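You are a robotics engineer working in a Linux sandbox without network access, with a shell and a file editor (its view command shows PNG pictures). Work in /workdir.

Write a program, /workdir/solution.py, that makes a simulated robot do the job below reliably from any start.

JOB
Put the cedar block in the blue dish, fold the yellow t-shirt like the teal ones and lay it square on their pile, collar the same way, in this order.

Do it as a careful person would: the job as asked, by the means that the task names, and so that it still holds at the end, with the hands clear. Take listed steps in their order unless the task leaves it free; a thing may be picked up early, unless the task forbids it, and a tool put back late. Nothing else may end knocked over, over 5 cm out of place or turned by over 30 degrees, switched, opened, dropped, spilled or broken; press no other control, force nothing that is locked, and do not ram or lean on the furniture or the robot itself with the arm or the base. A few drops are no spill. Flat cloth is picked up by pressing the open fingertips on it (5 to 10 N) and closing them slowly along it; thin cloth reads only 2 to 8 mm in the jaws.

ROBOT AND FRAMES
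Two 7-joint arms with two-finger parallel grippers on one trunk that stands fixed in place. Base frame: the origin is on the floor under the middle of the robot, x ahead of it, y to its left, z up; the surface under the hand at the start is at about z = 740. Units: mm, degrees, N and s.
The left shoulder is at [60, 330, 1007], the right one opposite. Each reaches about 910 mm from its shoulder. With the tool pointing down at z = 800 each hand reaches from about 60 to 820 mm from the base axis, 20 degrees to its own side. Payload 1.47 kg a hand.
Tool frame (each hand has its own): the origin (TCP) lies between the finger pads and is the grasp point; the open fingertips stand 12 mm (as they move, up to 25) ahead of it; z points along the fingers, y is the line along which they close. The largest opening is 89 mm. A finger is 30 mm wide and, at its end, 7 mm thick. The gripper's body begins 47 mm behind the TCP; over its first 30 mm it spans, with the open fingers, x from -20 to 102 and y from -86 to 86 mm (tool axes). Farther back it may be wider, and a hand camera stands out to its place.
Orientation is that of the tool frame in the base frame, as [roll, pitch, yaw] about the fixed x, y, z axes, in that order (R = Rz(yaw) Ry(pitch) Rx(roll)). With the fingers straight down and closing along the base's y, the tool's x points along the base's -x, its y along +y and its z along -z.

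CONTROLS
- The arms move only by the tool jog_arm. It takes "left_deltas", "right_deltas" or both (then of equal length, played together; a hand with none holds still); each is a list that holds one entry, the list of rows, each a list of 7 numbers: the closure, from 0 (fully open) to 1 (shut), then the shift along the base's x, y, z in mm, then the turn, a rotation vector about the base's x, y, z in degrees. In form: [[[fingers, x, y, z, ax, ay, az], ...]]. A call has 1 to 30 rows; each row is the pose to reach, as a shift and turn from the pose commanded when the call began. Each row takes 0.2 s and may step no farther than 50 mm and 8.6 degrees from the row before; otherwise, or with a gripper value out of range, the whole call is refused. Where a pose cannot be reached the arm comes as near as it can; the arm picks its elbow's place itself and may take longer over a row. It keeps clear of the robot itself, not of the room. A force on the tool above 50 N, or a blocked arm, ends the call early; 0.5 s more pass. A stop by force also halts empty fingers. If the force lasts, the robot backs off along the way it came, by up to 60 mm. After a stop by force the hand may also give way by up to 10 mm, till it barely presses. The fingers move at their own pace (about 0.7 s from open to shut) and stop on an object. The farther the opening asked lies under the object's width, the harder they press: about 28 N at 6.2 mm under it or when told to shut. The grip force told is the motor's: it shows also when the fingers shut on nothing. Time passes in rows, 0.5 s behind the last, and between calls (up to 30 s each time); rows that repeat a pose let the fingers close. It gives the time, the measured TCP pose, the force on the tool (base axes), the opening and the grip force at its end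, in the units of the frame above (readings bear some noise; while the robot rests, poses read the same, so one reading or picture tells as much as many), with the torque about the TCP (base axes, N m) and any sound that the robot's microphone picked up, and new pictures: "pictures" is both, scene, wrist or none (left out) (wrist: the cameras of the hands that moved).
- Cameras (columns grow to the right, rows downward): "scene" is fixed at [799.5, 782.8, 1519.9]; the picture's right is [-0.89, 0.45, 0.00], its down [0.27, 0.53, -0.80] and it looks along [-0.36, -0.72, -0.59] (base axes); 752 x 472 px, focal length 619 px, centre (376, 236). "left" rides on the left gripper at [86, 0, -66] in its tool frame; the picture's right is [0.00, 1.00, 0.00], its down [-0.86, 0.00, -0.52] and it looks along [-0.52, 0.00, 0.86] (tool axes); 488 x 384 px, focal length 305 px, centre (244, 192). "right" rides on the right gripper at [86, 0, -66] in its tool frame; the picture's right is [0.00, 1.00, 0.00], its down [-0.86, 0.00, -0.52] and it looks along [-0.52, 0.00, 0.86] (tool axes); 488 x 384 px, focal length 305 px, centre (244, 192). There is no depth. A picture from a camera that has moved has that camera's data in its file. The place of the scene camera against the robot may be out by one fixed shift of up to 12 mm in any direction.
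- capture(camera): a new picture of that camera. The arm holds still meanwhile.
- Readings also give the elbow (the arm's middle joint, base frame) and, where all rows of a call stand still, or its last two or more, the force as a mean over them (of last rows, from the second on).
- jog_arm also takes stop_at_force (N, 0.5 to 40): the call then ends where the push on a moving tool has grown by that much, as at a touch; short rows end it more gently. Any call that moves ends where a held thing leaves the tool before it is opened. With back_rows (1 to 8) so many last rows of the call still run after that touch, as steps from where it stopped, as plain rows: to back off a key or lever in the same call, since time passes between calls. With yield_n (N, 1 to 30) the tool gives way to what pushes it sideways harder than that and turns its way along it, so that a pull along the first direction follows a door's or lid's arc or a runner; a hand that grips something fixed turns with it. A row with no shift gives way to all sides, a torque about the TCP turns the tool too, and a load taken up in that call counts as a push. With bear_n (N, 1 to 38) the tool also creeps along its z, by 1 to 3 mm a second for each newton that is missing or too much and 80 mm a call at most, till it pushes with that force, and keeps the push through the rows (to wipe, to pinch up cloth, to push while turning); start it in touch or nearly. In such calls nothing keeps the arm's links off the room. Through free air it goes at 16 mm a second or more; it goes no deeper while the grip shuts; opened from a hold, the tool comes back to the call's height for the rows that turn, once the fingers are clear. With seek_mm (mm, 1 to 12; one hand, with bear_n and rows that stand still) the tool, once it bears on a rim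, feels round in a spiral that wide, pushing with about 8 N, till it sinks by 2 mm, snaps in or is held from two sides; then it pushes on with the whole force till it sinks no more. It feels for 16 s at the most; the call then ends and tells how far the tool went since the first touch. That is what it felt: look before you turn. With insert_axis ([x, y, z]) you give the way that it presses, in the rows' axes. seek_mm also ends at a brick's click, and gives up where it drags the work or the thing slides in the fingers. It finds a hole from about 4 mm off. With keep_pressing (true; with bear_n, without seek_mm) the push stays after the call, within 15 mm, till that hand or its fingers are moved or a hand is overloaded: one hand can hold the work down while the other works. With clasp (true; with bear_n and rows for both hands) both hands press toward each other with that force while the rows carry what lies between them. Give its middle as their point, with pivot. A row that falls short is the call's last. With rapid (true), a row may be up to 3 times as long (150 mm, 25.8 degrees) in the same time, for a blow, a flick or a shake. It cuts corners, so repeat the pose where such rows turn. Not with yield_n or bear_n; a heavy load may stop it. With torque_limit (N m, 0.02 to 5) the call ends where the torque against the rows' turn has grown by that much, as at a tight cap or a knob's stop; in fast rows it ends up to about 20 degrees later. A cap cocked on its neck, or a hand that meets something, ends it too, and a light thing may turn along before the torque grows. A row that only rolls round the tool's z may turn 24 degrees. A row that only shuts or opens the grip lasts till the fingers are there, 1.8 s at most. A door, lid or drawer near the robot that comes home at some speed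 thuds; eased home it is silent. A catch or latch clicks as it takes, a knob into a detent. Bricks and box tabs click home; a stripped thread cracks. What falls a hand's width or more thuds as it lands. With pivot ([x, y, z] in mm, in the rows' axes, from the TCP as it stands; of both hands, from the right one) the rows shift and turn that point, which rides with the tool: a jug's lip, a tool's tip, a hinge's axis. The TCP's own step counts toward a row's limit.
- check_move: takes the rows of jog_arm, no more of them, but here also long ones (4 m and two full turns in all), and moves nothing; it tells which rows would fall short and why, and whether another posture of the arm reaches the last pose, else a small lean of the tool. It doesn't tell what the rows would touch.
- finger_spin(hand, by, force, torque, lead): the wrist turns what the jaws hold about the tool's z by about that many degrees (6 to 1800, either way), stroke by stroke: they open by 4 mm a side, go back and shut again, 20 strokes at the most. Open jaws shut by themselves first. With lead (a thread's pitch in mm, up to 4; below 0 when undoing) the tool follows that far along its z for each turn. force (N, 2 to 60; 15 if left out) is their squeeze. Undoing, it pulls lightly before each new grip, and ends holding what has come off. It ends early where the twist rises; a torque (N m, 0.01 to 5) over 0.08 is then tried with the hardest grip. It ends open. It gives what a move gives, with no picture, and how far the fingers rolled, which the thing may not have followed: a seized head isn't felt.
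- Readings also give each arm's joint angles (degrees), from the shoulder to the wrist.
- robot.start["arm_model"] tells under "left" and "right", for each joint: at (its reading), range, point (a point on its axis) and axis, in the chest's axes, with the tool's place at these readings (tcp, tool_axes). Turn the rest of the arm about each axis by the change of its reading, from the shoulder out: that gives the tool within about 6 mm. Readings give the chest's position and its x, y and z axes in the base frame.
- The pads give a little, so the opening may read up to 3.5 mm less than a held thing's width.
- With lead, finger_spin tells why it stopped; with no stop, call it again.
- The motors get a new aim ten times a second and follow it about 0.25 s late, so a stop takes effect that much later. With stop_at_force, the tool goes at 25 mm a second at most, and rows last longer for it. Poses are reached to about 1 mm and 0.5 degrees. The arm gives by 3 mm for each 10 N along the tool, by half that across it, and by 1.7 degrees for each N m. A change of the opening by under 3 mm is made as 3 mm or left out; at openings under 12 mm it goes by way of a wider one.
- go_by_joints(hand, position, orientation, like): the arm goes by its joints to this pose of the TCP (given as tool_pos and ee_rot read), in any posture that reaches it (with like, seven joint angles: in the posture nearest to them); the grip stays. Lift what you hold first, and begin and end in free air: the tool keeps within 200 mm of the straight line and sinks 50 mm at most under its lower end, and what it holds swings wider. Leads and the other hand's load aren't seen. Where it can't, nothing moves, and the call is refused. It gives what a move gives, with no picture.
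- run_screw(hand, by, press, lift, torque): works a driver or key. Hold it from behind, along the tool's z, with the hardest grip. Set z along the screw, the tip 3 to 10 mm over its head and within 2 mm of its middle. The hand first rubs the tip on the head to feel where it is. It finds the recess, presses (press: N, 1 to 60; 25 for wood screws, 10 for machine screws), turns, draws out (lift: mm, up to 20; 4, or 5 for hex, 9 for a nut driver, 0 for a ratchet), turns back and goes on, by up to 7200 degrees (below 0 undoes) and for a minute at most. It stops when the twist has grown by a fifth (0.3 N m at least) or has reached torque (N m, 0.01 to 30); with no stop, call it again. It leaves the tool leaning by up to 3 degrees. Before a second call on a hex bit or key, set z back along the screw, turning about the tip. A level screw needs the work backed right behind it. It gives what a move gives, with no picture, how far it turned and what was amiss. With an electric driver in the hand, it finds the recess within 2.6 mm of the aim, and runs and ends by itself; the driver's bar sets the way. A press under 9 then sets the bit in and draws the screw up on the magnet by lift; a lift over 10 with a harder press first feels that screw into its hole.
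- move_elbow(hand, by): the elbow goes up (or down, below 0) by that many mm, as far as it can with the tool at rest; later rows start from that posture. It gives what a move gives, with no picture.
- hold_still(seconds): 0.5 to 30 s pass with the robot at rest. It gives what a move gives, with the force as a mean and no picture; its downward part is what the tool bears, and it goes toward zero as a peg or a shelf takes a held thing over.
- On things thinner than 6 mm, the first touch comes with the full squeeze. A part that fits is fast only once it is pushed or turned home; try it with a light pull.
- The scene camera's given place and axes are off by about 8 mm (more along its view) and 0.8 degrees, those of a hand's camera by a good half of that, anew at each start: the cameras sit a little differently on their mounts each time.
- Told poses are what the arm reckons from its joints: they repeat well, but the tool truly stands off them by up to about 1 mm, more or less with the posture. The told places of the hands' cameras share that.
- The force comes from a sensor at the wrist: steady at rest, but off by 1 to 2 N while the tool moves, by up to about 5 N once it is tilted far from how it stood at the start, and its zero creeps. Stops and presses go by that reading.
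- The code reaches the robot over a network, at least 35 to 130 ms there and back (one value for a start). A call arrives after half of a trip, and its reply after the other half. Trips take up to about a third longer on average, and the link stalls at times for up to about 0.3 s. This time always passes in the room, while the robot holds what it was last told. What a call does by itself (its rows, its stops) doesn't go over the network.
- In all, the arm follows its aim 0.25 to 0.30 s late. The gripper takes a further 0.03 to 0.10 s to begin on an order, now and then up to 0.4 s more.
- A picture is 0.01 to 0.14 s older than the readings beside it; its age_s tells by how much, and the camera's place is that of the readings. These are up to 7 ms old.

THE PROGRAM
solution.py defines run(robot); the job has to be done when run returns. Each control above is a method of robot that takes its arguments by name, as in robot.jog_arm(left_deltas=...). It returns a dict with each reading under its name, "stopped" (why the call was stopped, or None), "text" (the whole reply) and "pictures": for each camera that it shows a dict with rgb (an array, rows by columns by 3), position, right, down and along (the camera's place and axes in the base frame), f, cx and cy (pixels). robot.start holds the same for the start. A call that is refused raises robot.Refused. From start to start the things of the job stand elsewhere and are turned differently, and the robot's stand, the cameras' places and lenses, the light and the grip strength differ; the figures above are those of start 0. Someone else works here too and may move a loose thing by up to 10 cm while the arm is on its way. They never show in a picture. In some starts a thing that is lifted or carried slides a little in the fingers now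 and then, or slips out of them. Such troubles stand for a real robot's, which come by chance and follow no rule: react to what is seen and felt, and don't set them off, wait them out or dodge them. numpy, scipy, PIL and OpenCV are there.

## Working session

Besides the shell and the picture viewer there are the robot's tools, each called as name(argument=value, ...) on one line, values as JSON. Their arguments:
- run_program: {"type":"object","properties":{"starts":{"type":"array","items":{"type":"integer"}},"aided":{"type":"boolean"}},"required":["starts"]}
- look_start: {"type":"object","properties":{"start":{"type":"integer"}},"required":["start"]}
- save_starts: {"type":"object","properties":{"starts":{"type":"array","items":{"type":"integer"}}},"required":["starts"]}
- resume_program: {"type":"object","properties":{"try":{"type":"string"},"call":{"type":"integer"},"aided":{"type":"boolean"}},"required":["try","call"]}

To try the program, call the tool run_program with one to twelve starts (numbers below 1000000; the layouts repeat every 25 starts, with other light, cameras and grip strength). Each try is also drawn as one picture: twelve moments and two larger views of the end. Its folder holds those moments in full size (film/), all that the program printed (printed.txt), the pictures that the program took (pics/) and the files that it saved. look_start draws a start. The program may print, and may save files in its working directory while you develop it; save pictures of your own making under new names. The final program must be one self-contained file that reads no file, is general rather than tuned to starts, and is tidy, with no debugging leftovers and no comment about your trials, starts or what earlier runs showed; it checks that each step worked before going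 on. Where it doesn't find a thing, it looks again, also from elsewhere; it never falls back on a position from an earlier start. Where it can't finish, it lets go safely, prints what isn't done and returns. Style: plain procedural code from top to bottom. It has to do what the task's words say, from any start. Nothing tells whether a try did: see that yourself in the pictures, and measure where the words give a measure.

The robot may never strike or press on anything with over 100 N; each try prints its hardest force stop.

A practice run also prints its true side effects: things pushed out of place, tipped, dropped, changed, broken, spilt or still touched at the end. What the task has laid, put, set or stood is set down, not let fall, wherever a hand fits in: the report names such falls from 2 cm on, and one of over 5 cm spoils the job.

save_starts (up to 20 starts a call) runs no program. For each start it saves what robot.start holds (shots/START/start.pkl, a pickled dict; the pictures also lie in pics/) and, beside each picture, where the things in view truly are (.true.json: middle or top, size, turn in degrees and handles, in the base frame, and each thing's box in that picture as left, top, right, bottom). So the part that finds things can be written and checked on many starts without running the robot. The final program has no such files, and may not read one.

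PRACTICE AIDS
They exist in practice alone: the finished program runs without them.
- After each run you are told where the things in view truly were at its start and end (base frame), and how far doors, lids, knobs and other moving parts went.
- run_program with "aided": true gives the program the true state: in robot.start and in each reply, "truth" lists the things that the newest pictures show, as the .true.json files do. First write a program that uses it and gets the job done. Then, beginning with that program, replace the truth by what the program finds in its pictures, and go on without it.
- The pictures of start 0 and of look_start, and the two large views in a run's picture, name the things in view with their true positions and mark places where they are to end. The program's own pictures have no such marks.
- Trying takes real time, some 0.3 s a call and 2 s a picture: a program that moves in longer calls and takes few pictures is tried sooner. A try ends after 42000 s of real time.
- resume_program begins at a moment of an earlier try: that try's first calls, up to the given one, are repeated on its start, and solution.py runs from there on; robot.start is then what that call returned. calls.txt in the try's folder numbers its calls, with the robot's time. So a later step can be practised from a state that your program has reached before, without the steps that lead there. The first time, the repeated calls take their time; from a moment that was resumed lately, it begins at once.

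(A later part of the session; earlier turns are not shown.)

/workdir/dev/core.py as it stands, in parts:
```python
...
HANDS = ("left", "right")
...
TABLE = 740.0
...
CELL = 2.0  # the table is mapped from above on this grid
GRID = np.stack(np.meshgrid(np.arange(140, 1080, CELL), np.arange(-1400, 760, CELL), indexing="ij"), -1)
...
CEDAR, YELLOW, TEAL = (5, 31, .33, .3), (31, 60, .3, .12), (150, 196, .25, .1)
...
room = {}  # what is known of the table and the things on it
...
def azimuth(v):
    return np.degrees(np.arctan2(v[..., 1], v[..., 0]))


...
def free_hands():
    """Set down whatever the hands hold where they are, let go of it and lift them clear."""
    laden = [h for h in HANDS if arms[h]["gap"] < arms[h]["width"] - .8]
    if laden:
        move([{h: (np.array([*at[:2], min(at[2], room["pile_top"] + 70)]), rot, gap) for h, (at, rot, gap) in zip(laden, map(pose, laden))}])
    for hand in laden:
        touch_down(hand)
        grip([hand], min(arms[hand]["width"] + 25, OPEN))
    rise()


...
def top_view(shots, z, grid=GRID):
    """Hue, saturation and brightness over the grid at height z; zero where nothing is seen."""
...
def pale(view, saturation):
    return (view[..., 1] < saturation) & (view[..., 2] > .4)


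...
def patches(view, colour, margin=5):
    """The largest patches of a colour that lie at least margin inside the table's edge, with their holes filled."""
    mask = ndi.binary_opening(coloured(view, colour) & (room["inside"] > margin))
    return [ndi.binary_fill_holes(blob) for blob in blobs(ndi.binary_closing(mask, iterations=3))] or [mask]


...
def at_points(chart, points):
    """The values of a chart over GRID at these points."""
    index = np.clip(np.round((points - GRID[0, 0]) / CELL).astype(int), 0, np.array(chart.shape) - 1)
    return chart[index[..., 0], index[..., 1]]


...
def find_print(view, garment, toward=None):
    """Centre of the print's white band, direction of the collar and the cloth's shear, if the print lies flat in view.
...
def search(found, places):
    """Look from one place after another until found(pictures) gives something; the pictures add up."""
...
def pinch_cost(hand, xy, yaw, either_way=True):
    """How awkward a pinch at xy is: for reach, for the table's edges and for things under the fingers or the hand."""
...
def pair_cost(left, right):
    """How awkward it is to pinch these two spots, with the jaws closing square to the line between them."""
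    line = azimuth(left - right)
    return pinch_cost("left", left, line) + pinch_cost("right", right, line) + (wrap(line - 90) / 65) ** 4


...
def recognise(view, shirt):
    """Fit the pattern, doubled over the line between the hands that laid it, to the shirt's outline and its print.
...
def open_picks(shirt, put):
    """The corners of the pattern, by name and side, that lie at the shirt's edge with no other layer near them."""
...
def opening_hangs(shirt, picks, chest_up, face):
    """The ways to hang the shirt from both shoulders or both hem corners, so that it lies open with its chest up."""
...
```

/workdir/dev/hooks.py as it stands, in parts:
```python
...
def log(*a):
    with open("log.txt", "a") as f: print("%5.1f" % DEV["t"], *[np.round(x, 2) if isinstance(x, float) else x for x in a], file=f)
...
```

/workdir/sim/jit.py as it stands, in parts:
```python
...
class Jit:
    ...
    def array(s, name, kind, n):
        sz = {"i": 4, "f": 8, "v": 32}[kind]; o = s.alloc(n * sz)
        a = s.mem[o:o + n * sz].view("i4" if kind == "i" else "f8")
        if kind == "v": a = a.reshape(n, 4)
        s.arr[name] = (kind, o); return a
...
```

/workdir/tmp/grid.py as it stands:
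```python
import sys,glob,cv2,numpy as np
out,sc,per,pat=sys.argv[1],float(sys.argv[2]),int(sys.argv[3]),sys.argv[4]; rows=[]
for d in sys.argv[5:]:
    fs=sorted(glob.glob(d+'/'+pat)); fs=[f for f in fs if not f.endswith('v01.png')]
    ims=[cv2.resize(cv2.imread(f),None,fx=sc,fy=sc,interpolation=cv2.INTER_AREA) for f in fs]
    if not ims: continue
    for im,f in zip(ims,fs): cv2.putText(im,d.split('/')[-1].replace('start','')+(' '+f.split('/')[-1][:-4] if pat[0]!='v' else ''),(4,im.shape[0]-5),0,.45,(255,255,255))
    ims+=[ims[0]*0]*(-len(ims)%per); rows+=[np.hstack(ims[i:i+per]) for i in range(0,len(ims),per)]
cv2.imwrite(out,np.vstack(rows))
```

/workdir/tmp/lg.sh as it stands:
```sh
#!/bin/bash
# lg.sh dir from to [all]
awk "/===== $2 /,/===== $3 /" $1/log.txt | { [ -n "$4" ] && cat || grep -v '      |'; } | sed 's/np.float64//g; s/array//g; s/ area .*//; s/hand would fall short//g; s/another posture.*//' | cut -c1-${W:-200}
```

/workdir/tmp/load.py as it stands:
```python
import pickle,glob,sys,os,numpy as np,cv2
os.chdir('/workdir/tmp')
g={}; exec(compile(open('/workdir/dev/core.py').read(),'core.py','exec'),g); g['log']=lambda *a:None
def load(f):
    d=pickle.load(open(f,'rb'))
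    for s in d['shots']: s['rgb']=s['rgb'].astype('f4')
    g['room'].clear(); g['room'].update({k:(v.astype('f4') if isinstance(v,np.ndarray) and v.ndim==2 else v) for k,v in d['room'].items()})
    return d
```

View /workdir/tmp/b.png

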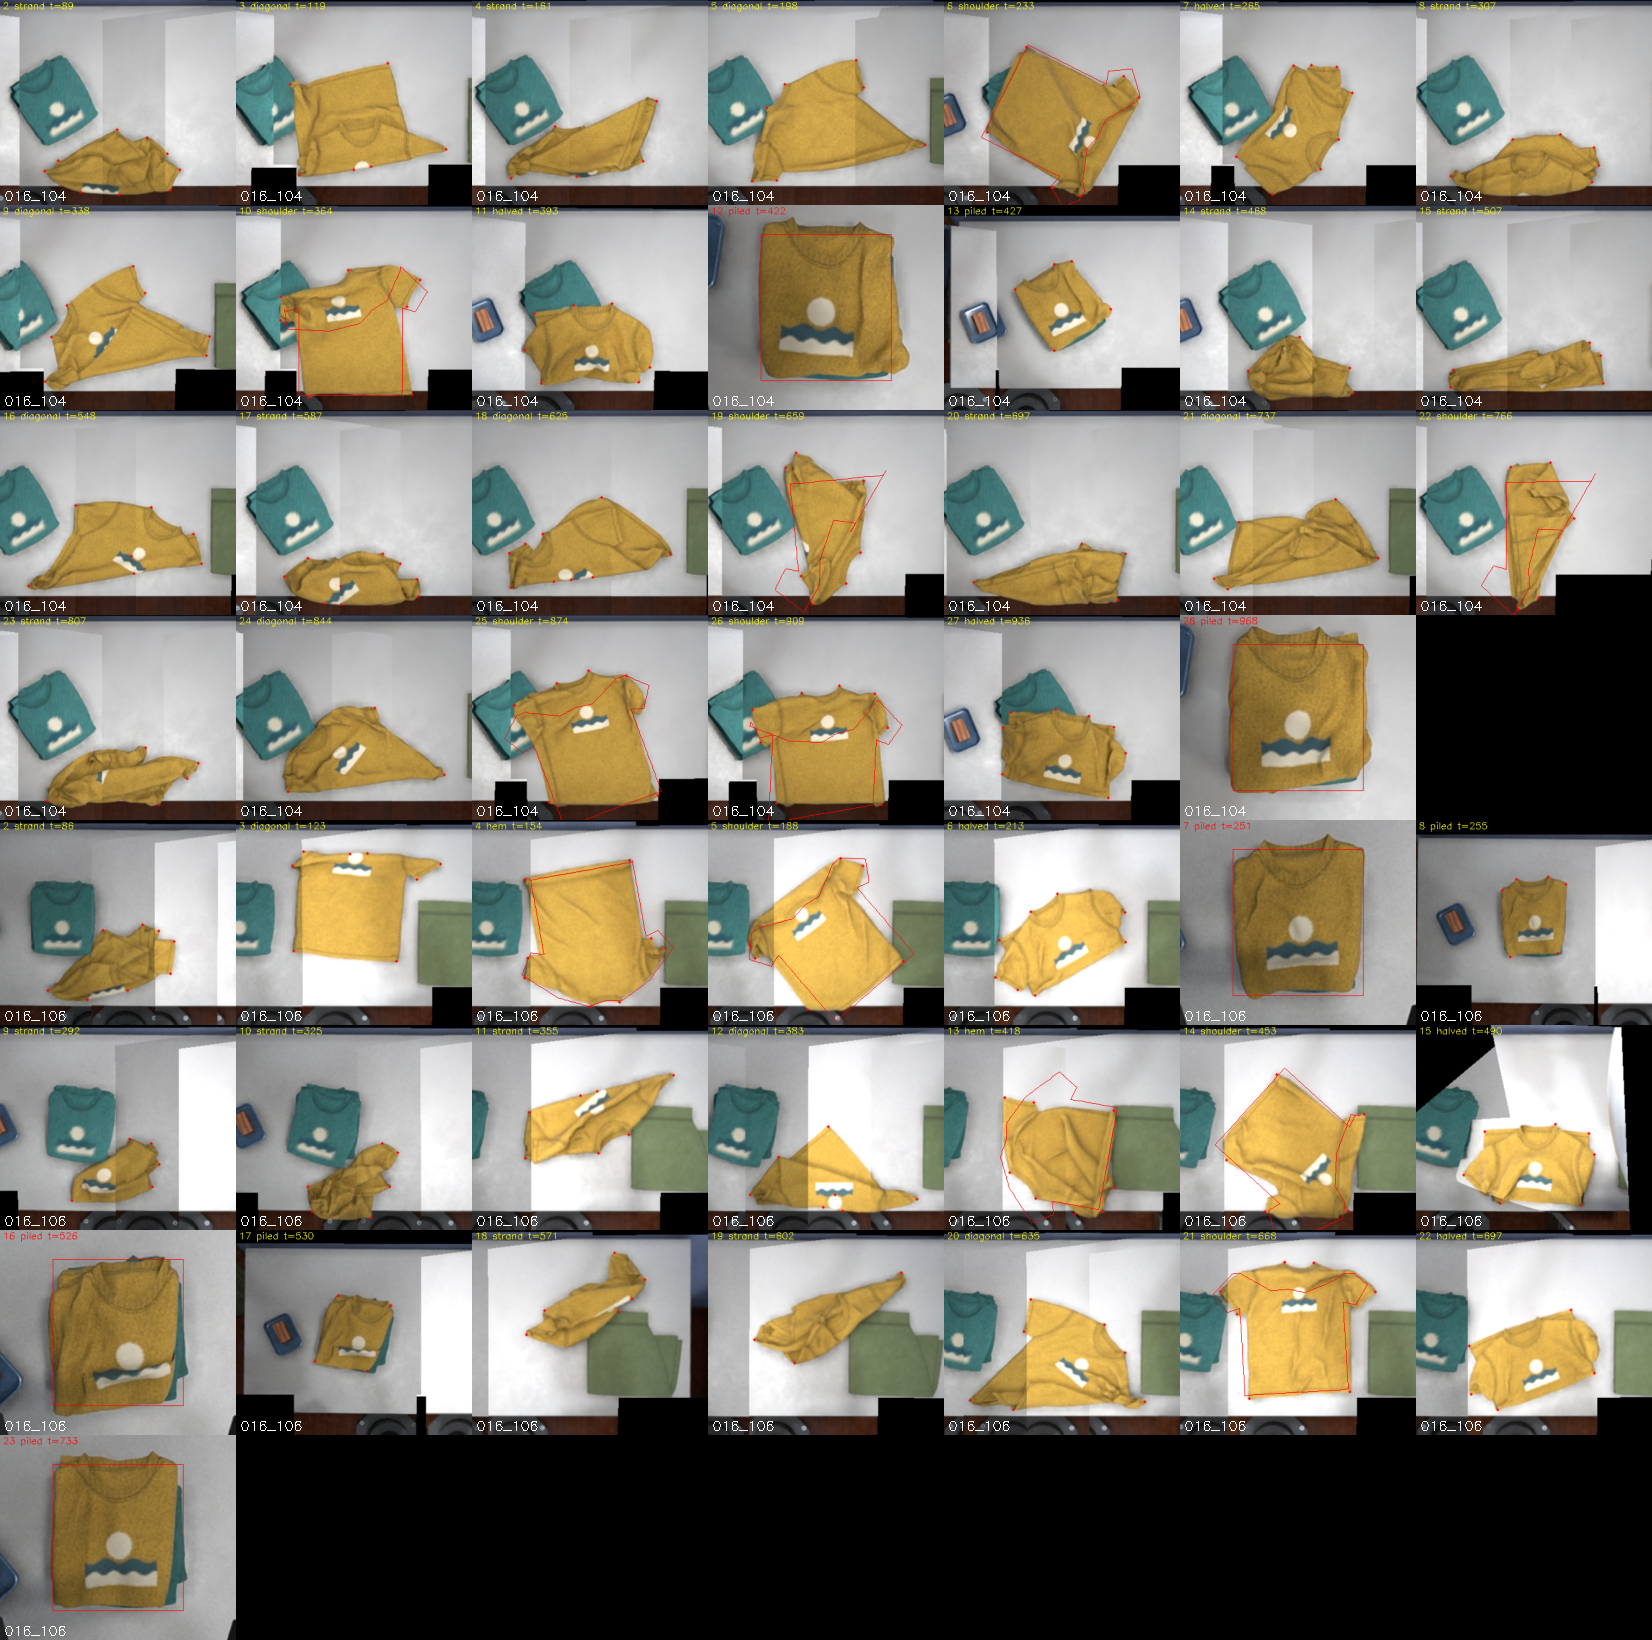

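```bash
cd /workdir; python3 - <<'E'
import glob,re,numpy as np
for d in sorted(glob.glob('runs/016_*')):
    out=[];p0=None;last=None;cur=None
    for l in open(d+'/log.txt'):
        m=re.search(r' pile \(array\(\[ *(\S+?) *, *(\S+?) *\]\), np.float64\((\S+?)\)',l)
        if m:
            cur=np.array([float(x) for x in m.groups()]); p0=cur if p0 is None else p0
        m=re.search(r"===== (\d+) \[.*'(\w+)'\] area",l)
        if m and cur is not None:
            if last is None or np.hypot(*(cur-last)[:2])>9 or abs(cur[2]-last[2])>3: out.append(f"{m.group(1)}{m.group(2)[0]}:{np.round(cur-p0).astype(int).tolist()}"); last=cur
    print(d[-3:],' '.join(out))
E
python3 tmp/grid.py tmp/a.png 0.62 7 'v[012]*.png' runs/016_start111 runs/016_start110 runs/016_start109 runs/016_start105;  W=150 tmp/lg.sh runs/016_start106 8 11 all | sed 's/ W[0-9]*$//' | grep -v print | cut -c1-130
```

```text
100 1h:[0, 0, 0]
101 1h:[1, -1, 0]
102 1h:[-1, 1, 0]
103 1h:[0, 1, 0] 5h:[5, 6, 4]
104 1h:[-9, 15, 3] 2s:[-2, 2, 0]
105 1h:[-1, 1, 0]
106 1h:[0, 0, 0] 9s:[-2, 6, -6] 10s:[-7, 14, -16] 20d:[-7, 12, -12]
107 1h:[5, 4, 1] 2s:[3, -8, -2]
108 1h:[1, -2, 0]
109 1h:[-1, 1, 0]
110 1h:[-1, 0, 0] 2s:[0, 3, -4]
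111 1h:[0, 0, 0]
255.5 ===== 8 ['heap', 'strand', 'diagonal', 'hem', 'shoulder', 'halved', 'piled']
258.7       | l [568, 566, 1041] w88.9 f[1, 1, 0] q[0, 9, -27, 98, 5, 64, -3] r [399, -201, 1297] w88.9 f[-1, 0, 0] q[-8, -40, 19,
261.3       | l [568, 566, 1041] w88.9 f[0, 1, 0] q[0, 9, -27, 98, 5, 64, -4] r [611, -234, 1040] w88.9 f[-1, 0, 0] q[5, 8, 6, 98,
261.3 pinch {'right': (([490., 274.]), 0, (18.))}
265.1       | l [568, 566, 1041] w88.9 f[0, 1, 0] q[0, 9, -27, 98, 5, 64, -3] r [494, 275, 815] w40.0 f[-1, 0, 3] q[56, 62, 6, 51,
267.6       | l [567, 566, 1041] w88.9 f[1, 1, 0] q[0, 9, -27, 98, 5, 64, -4] r [495, 275, 817] w8.4 f[-2, -1, 6] q[56, 61, 6, 52,
271.5       | l [568, 566, 1041] w88.9 f[1, 1, 0] q[0, 9, -27, 98, 5, 64, -4] r [542, 224, 1323] w7.7 f[-1, 0, -1] q[40, 27, 16, 5
271.5 plan 1.42 [360. 220.] -60 1 645.0
276.1       | l [568, 566, 1041] w88.9 f[0, 1, 0] q[0, 9, -27, 98, 5, 64, -3] r [677, -338, 1337] w7.3 f[-1, 0, -1] q[0, 15, -1, 5
281.4       | l [568, 566, 1041] w88.9 f[0, 1, 0] q[0, 9, -27, 98, 5, 64, -3] r [374, 221, 782] w7.7 f[-2, -1, 3] q[50, 45, 14, 85
284.0       | l [568, 566, 1041] w88.9 f[0, 1, 0] q[0, 9, -27, 98, 5, 64, -3] r [372, 220, 850] w44.4 f[-1, 0, 0] q[49, 39, 15, 83
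289.3       | l [398, -8, 1297] w88.9 f[1, 2, 0] q[20, -9, 33, 82, -22, 85, 52] r [398, -420, 1298] w88.9 f[-1, 0, 0] q[29, -45, -
292.3       | l [399, 200, 1296] w88.9 f[1, 2, 0] q[22, -36, 5, 106, -12, 78, 26] r [398, -210, 1297] w88.9 f[0, 0, 0] q[30, -36, 
292.3 pile (([586.92279586, 217.03999823]), (-5.902443382141655))
292.3 ===== 9 ['heap', 'strand', 'diagonal', 'hem', 'shoulder', 'halved', 'piled', 'strand']
292.3 strand (([346., 238.]), (130.17226128860847), np.float32(0.6937355)) (([530., -18.]), (-34.2897073156565), np.float32(0.6535
295.1       | l [567, 569, 1039] w88.9 f[0, 1, 0] q[-2, 9, -25, 98, 5, 64, -4] r [398, -210, 1297] w88.9 f[-1, 0, 0] q[30, -36, 0,
297.0       | l [568, 567, 1040] w88.9 f[1, 1, 0] q[-2, 9, -25, 98, 4, 64, -3] r [611, -233, 1040] w88.9 f[-1, 0, 0] q[13, 8, -3, 
297.0 pinch {'right': (([512.,  -6.]), -34, (0.))}
299.6       | l [568, 567, 1040] w88.9 f[1, 1, 0] q[-2, 9, -25, 98, 4, 64, -3] r [512, -4, 772] w40.0 f[-2, 0, 6] q[30, 32, 6, 108
302.3       | l [568, 567, 1040] w88.9 f[0, 1, 0] q[-2, 9, -25, 98, 4, 64, -3] r [514, -4, 774] w8.8 f[-1, 1, 6] q[30, 32, 6, 107,
306.4       | l [568, 567, 1040] w88.9 f[0, 1, 0] q[-2, 9, -25, 98, 4, 64, -3] r [460, 35, 1327] w7.9 f[-1, 0, -1] q[34, 11, 12, 5
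306.4 plan 1.17 [360. 240.] -60 1 645.0
310.1       | l [568, 567, 1040] w88.9 f[1, 1, 0] q[-2, 9, -25, 98, 4, 64, -3] r [669, -320, 1331] w7.7 f[-1, 0, -1] q[5, 16, -6, 
315.3       | l [568, 567, 1040] w88.9 f[1, 1, 0] q[-2, 9, -25, 98, 4, 64, -3] r [361, 242, 782] w7.7 f[-1, -1, 4] q[54, 47, 11, 8
318.4       | l [568, 567, 1040] w88.9 f[1, 1, 0] q[-2, 9, -25, 98, 4, 64, -3] r [360, 240, 850] w44.4 f[-1, 0, 0] q[54, 41, 11, 7
322.9       | l [397, 10, 1297] w88.9 f[1, 2, 0] q[17, -13, 32, 85, -18, 84, 49] r [398, -400, 1296] w88.9 f[0, 0, 0] q[40, -49, -
325.9       | l [399, 221, 1297] w88.9 f[1, 2, 0] q[20, -37, 4, 108, -11, 78, 22] r [398, -190, 1298] w88.9 f[-1, 0, 0] q[42, -34,
325.9 pile (([582.03681699, 225.00421218]), (-16.22405768671001))
325.9 ===== 10 ['heap', 'strand', 'diagonal', 'hem', 'shoulder', 'halved', 'piled', 'strand', 'strand']
325.9 strand (([390., 274.]), (58.32534610365192), np.float32(0.6744006)) (([500., -16.]), (-75.05098277886512), np.float32(0.6627
329.1       | l [568, 568, 1039] w88.9 f[0, 1, 0] q[-1, 9, -26, 98, 5, 64, -4] r [398, -190, 1298] w88.9 f[0, 0, 0] q[42, -34, -4,
330.9       | l [567, 567, 1040] w88.9 f[1, 1, 0] q[-1, 8, -26, 98, 4, 64, -3] r [612, -234, 1040] w88.9 f[-1, 0, 0] q[16, 8, -6, 
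330.9 pinch {'right': (([494.,   5.]), 103, (0.))}
334.5       | l [567, 567, 1040] w88.9 f[1, 1, 0] q[-1, 8, -26, 98, 4, 64, -3] r [494, 5, 768] w39.6 f[0, 0, 0] q[24, 32, 15, 110,
337.8       | l [567, 567, 1040] w88.9 f[1, 1, 0] q[-1, 8, -26, 98, 4, 64, -3] r [496, 6, 767] w4.0 f[-1, 0, 6] q[24, 32, 15, 109,
341.1       | l [567, 567, 1040] w88.9 f[1, 1, 0] q[-1, 8, -26, 98, 4, 64, -3] r [435, 59, 1328] w4.0 f[-1, 0, 0] q[28, 12, 26, 50
341.1 plan 1.3 [ 740. -480.] -60 -1 645.0
344.0       | l [567, 567, 1040] w88.9 f[1, 1, 0] q[-1, 8, -26, 98, 4, 64, -3] r [411, 71, 1332] w4.0 f[-1, 0, -1] q[30, 12, 26, 4
349.5       | l [568, 567, 1040] w88.9 f[0, 1, 0] q[-1, 8, -26, 98, 4, 64, -3] r [739, -480, 779] w4.0 f[-1, 0, -1] q[-15, 60, 5, 
351.3       | l [568, 567, 1040] w88.9 f[1, 1, 0] q[-1, 9, -26, 98, 4, 64, -3] r [739, -480, 850] w45.1 f[-1, 1, -1] q[-15, 55, 5,
355.2       | l [398, 160, 1297] w88.9 f[1, 2, 0] q[15, -33, 13, 103, -9, 78, 28] r [399, -250, 1297] w88.9 f[-1, 0, 0] q[-21, -44
355.2 pile (([582.74930673, 224.8900658 ]), (-15.950809816651486))
355.2 ===== 11 ['heap', 'strand', 'diagonal', 'hem', 'shoulder', 'halved', 'piled', 'strand', 'strand', 'strand']
```

View /workdir/tmp/a.png

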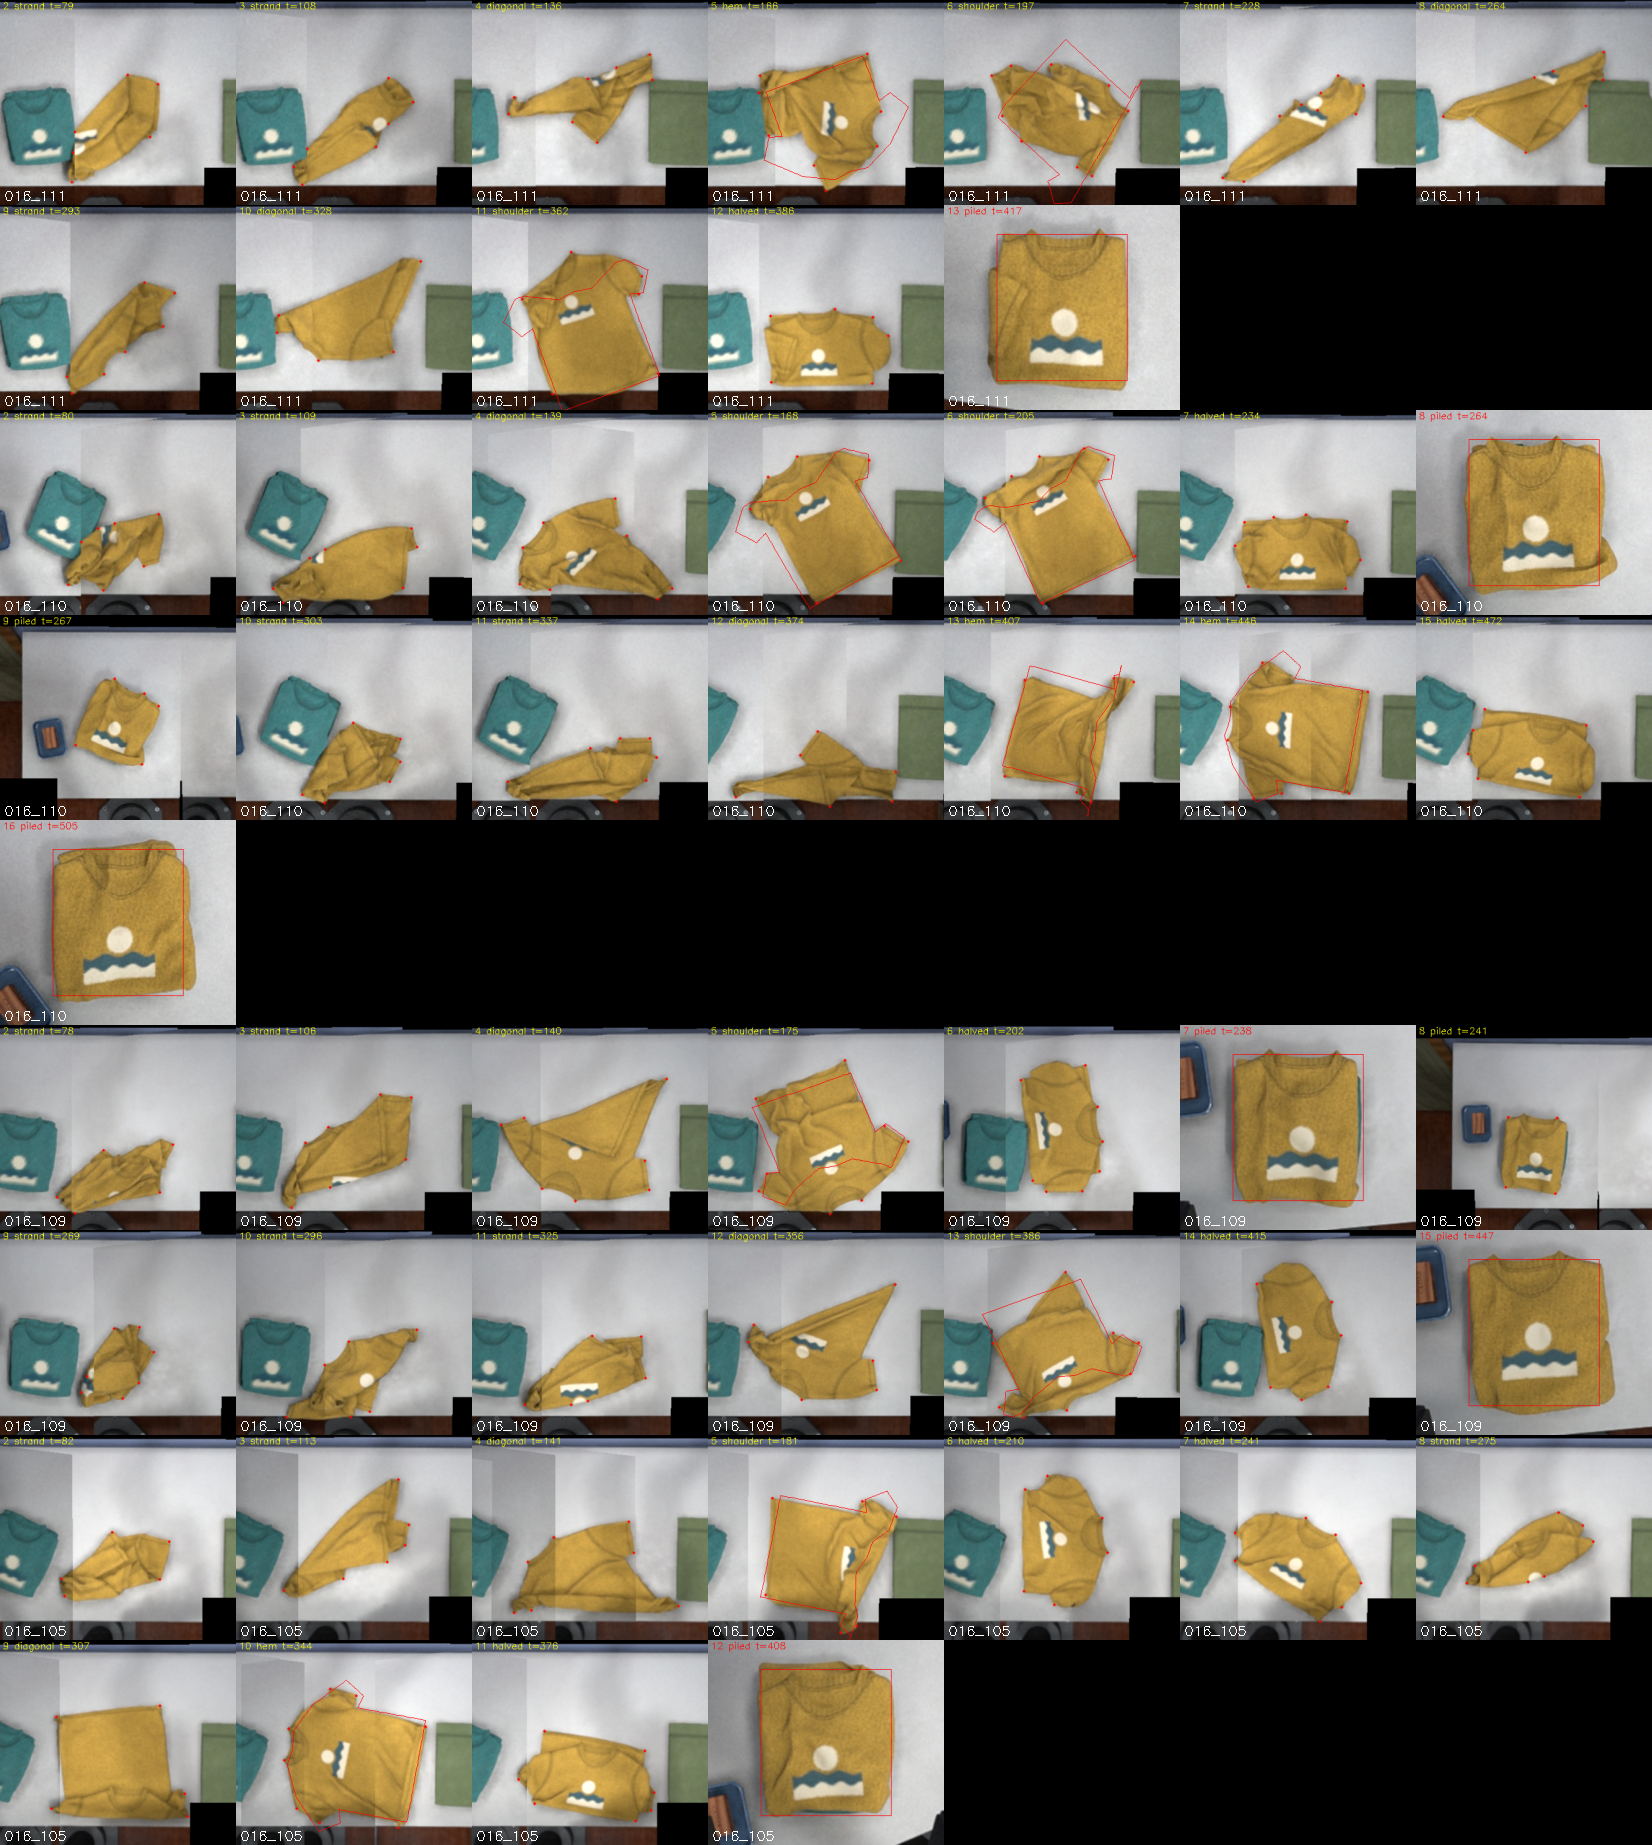

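```bash
cd /workdir; cat > tmp/pk.py <<'E'
exec(open('/workdir/tmp/load.py').read())
globals().update({k:v for k,v in g.items() if not k.startswith('__')})
def packets(runs=('015','016')):
    for d in sorted(sum((glob.glob(f'/workdir/runs/{r}_start*') for r in runs),[])):
        for l in open(d+'/log.txt'):
            if 'packet area' in l: yield f"{d}/s{int(l.split('=====')[1].split()[0]):02d}.pkl"
E
cat > tmp/p3.py <<'E'
exec(open('/workdir/tmp/pk.py').read())
ims=[]
for f in ['016_start104/s28','016_start106/s07','016_start106/s16','016_start101/s10']:
    d=load(f'/workdir/runs/{f}.pkl'); view=top_view(d['shots'][:1],room['pile_top']+15); shirt=patches(view,YELLOW)[0]
    g['log']=print; print(f,find_print(view,shirt))
    printed = pale(view, .28) & ndi.binary_erosion(shirt, iterations=4)
    c=((room['pile'][0]-GRID[0,0])/CELL).astype(int); sl=np.s_[c[0]-70:c[0]+70,c[1]-70:c[1]+70]
    v=view[...,2]/view[printed,2].max()
    ims.append(np.hstack([np.clip(v*255,0,255)[sl],np.clip(view[...,1]*400,0,255)[sl],(printed&(v>.7))[sl]*255]))
cv2.imwrite('/workdir/tmp/a.png',cv2.resize(np.vstack([np.hstack(ims[:2]),np.hstack(ims[2:])]).astype('u1'),None,fx=2,fy=2,interpolation=0))
d=load('/workdir/runs/016_start101/s04.pkl'); g['log']=lambda *a:None; g['sketch']=lambda *a:None
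view=top_view(d['shots'],TABLE+5); shirt=patches(view,YELLOW,-70)[0]; score,put=recognise(view,shirt); P=open_picks(shirt,put); print(room['front'],P)
W=sorted(opening_hangs(shirt,P,False,150),key=lambda w:w['cost']); print([(w['name'],round(w['cost']),w['plan']) for w in W[:3]])
a,b=P['shoulder',1][0],P['shoulder',-1][0]; print(pair_cost(a,b),[(pinch_cost(h,p,azimuth(a-b)),at_points(room['inside'],p)) for h,p in zip(HANDS,(a,b))])
E
python3 tmp/p3.py | sed 's/np.float64//g; s/array//g' | cut -c1-400
```

```text
print [ 514. -261.] -143.2 sun [([-54.,  16.])] band [23. 92.] None
016_start104/s28 None
print [529. 167.] -174.0 sun [([-52., -34.])] band [20. 47.] None
016_start106/s07 None
print [540. 218.] 136.0 sun [([ 3., 49.])] band [40. 43.] None
016_start106/s16 None
print [503.  26.] -179.2 sun [([-51.,   3.])] band [ 23. 116.] None
016_start101/s10 (([503.06382979,  25.66312057]), (0.774426280685276), (-0.04948829970238224))
358.0 {('shoulder', -1): (([ 407.58371509, -455.74766251]), (49.50953745398694), ([  65.3356243 , -135.78262919])), ('hem', -1): (([ 784.81362488, -435.58185137]), (143.07592481035155), ([ 452.82075422, -152.57236917]))}
[]Traceback (most recent call last):
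  File "/workdir/tmp/p3.py", line 14, in <module>
    a,b=P['shoulder',1][0],P['shoulder',-1][0]; print(pair_cost(a,b),[(pinch_cost(h,p,azimuth(a-b)),at_points(room['inside'],p)) for h,p in zip(HANDS,(a,b))])
        ~^^^^^^^^^^^^^^
KeyError: ('shoulder', 1)
```

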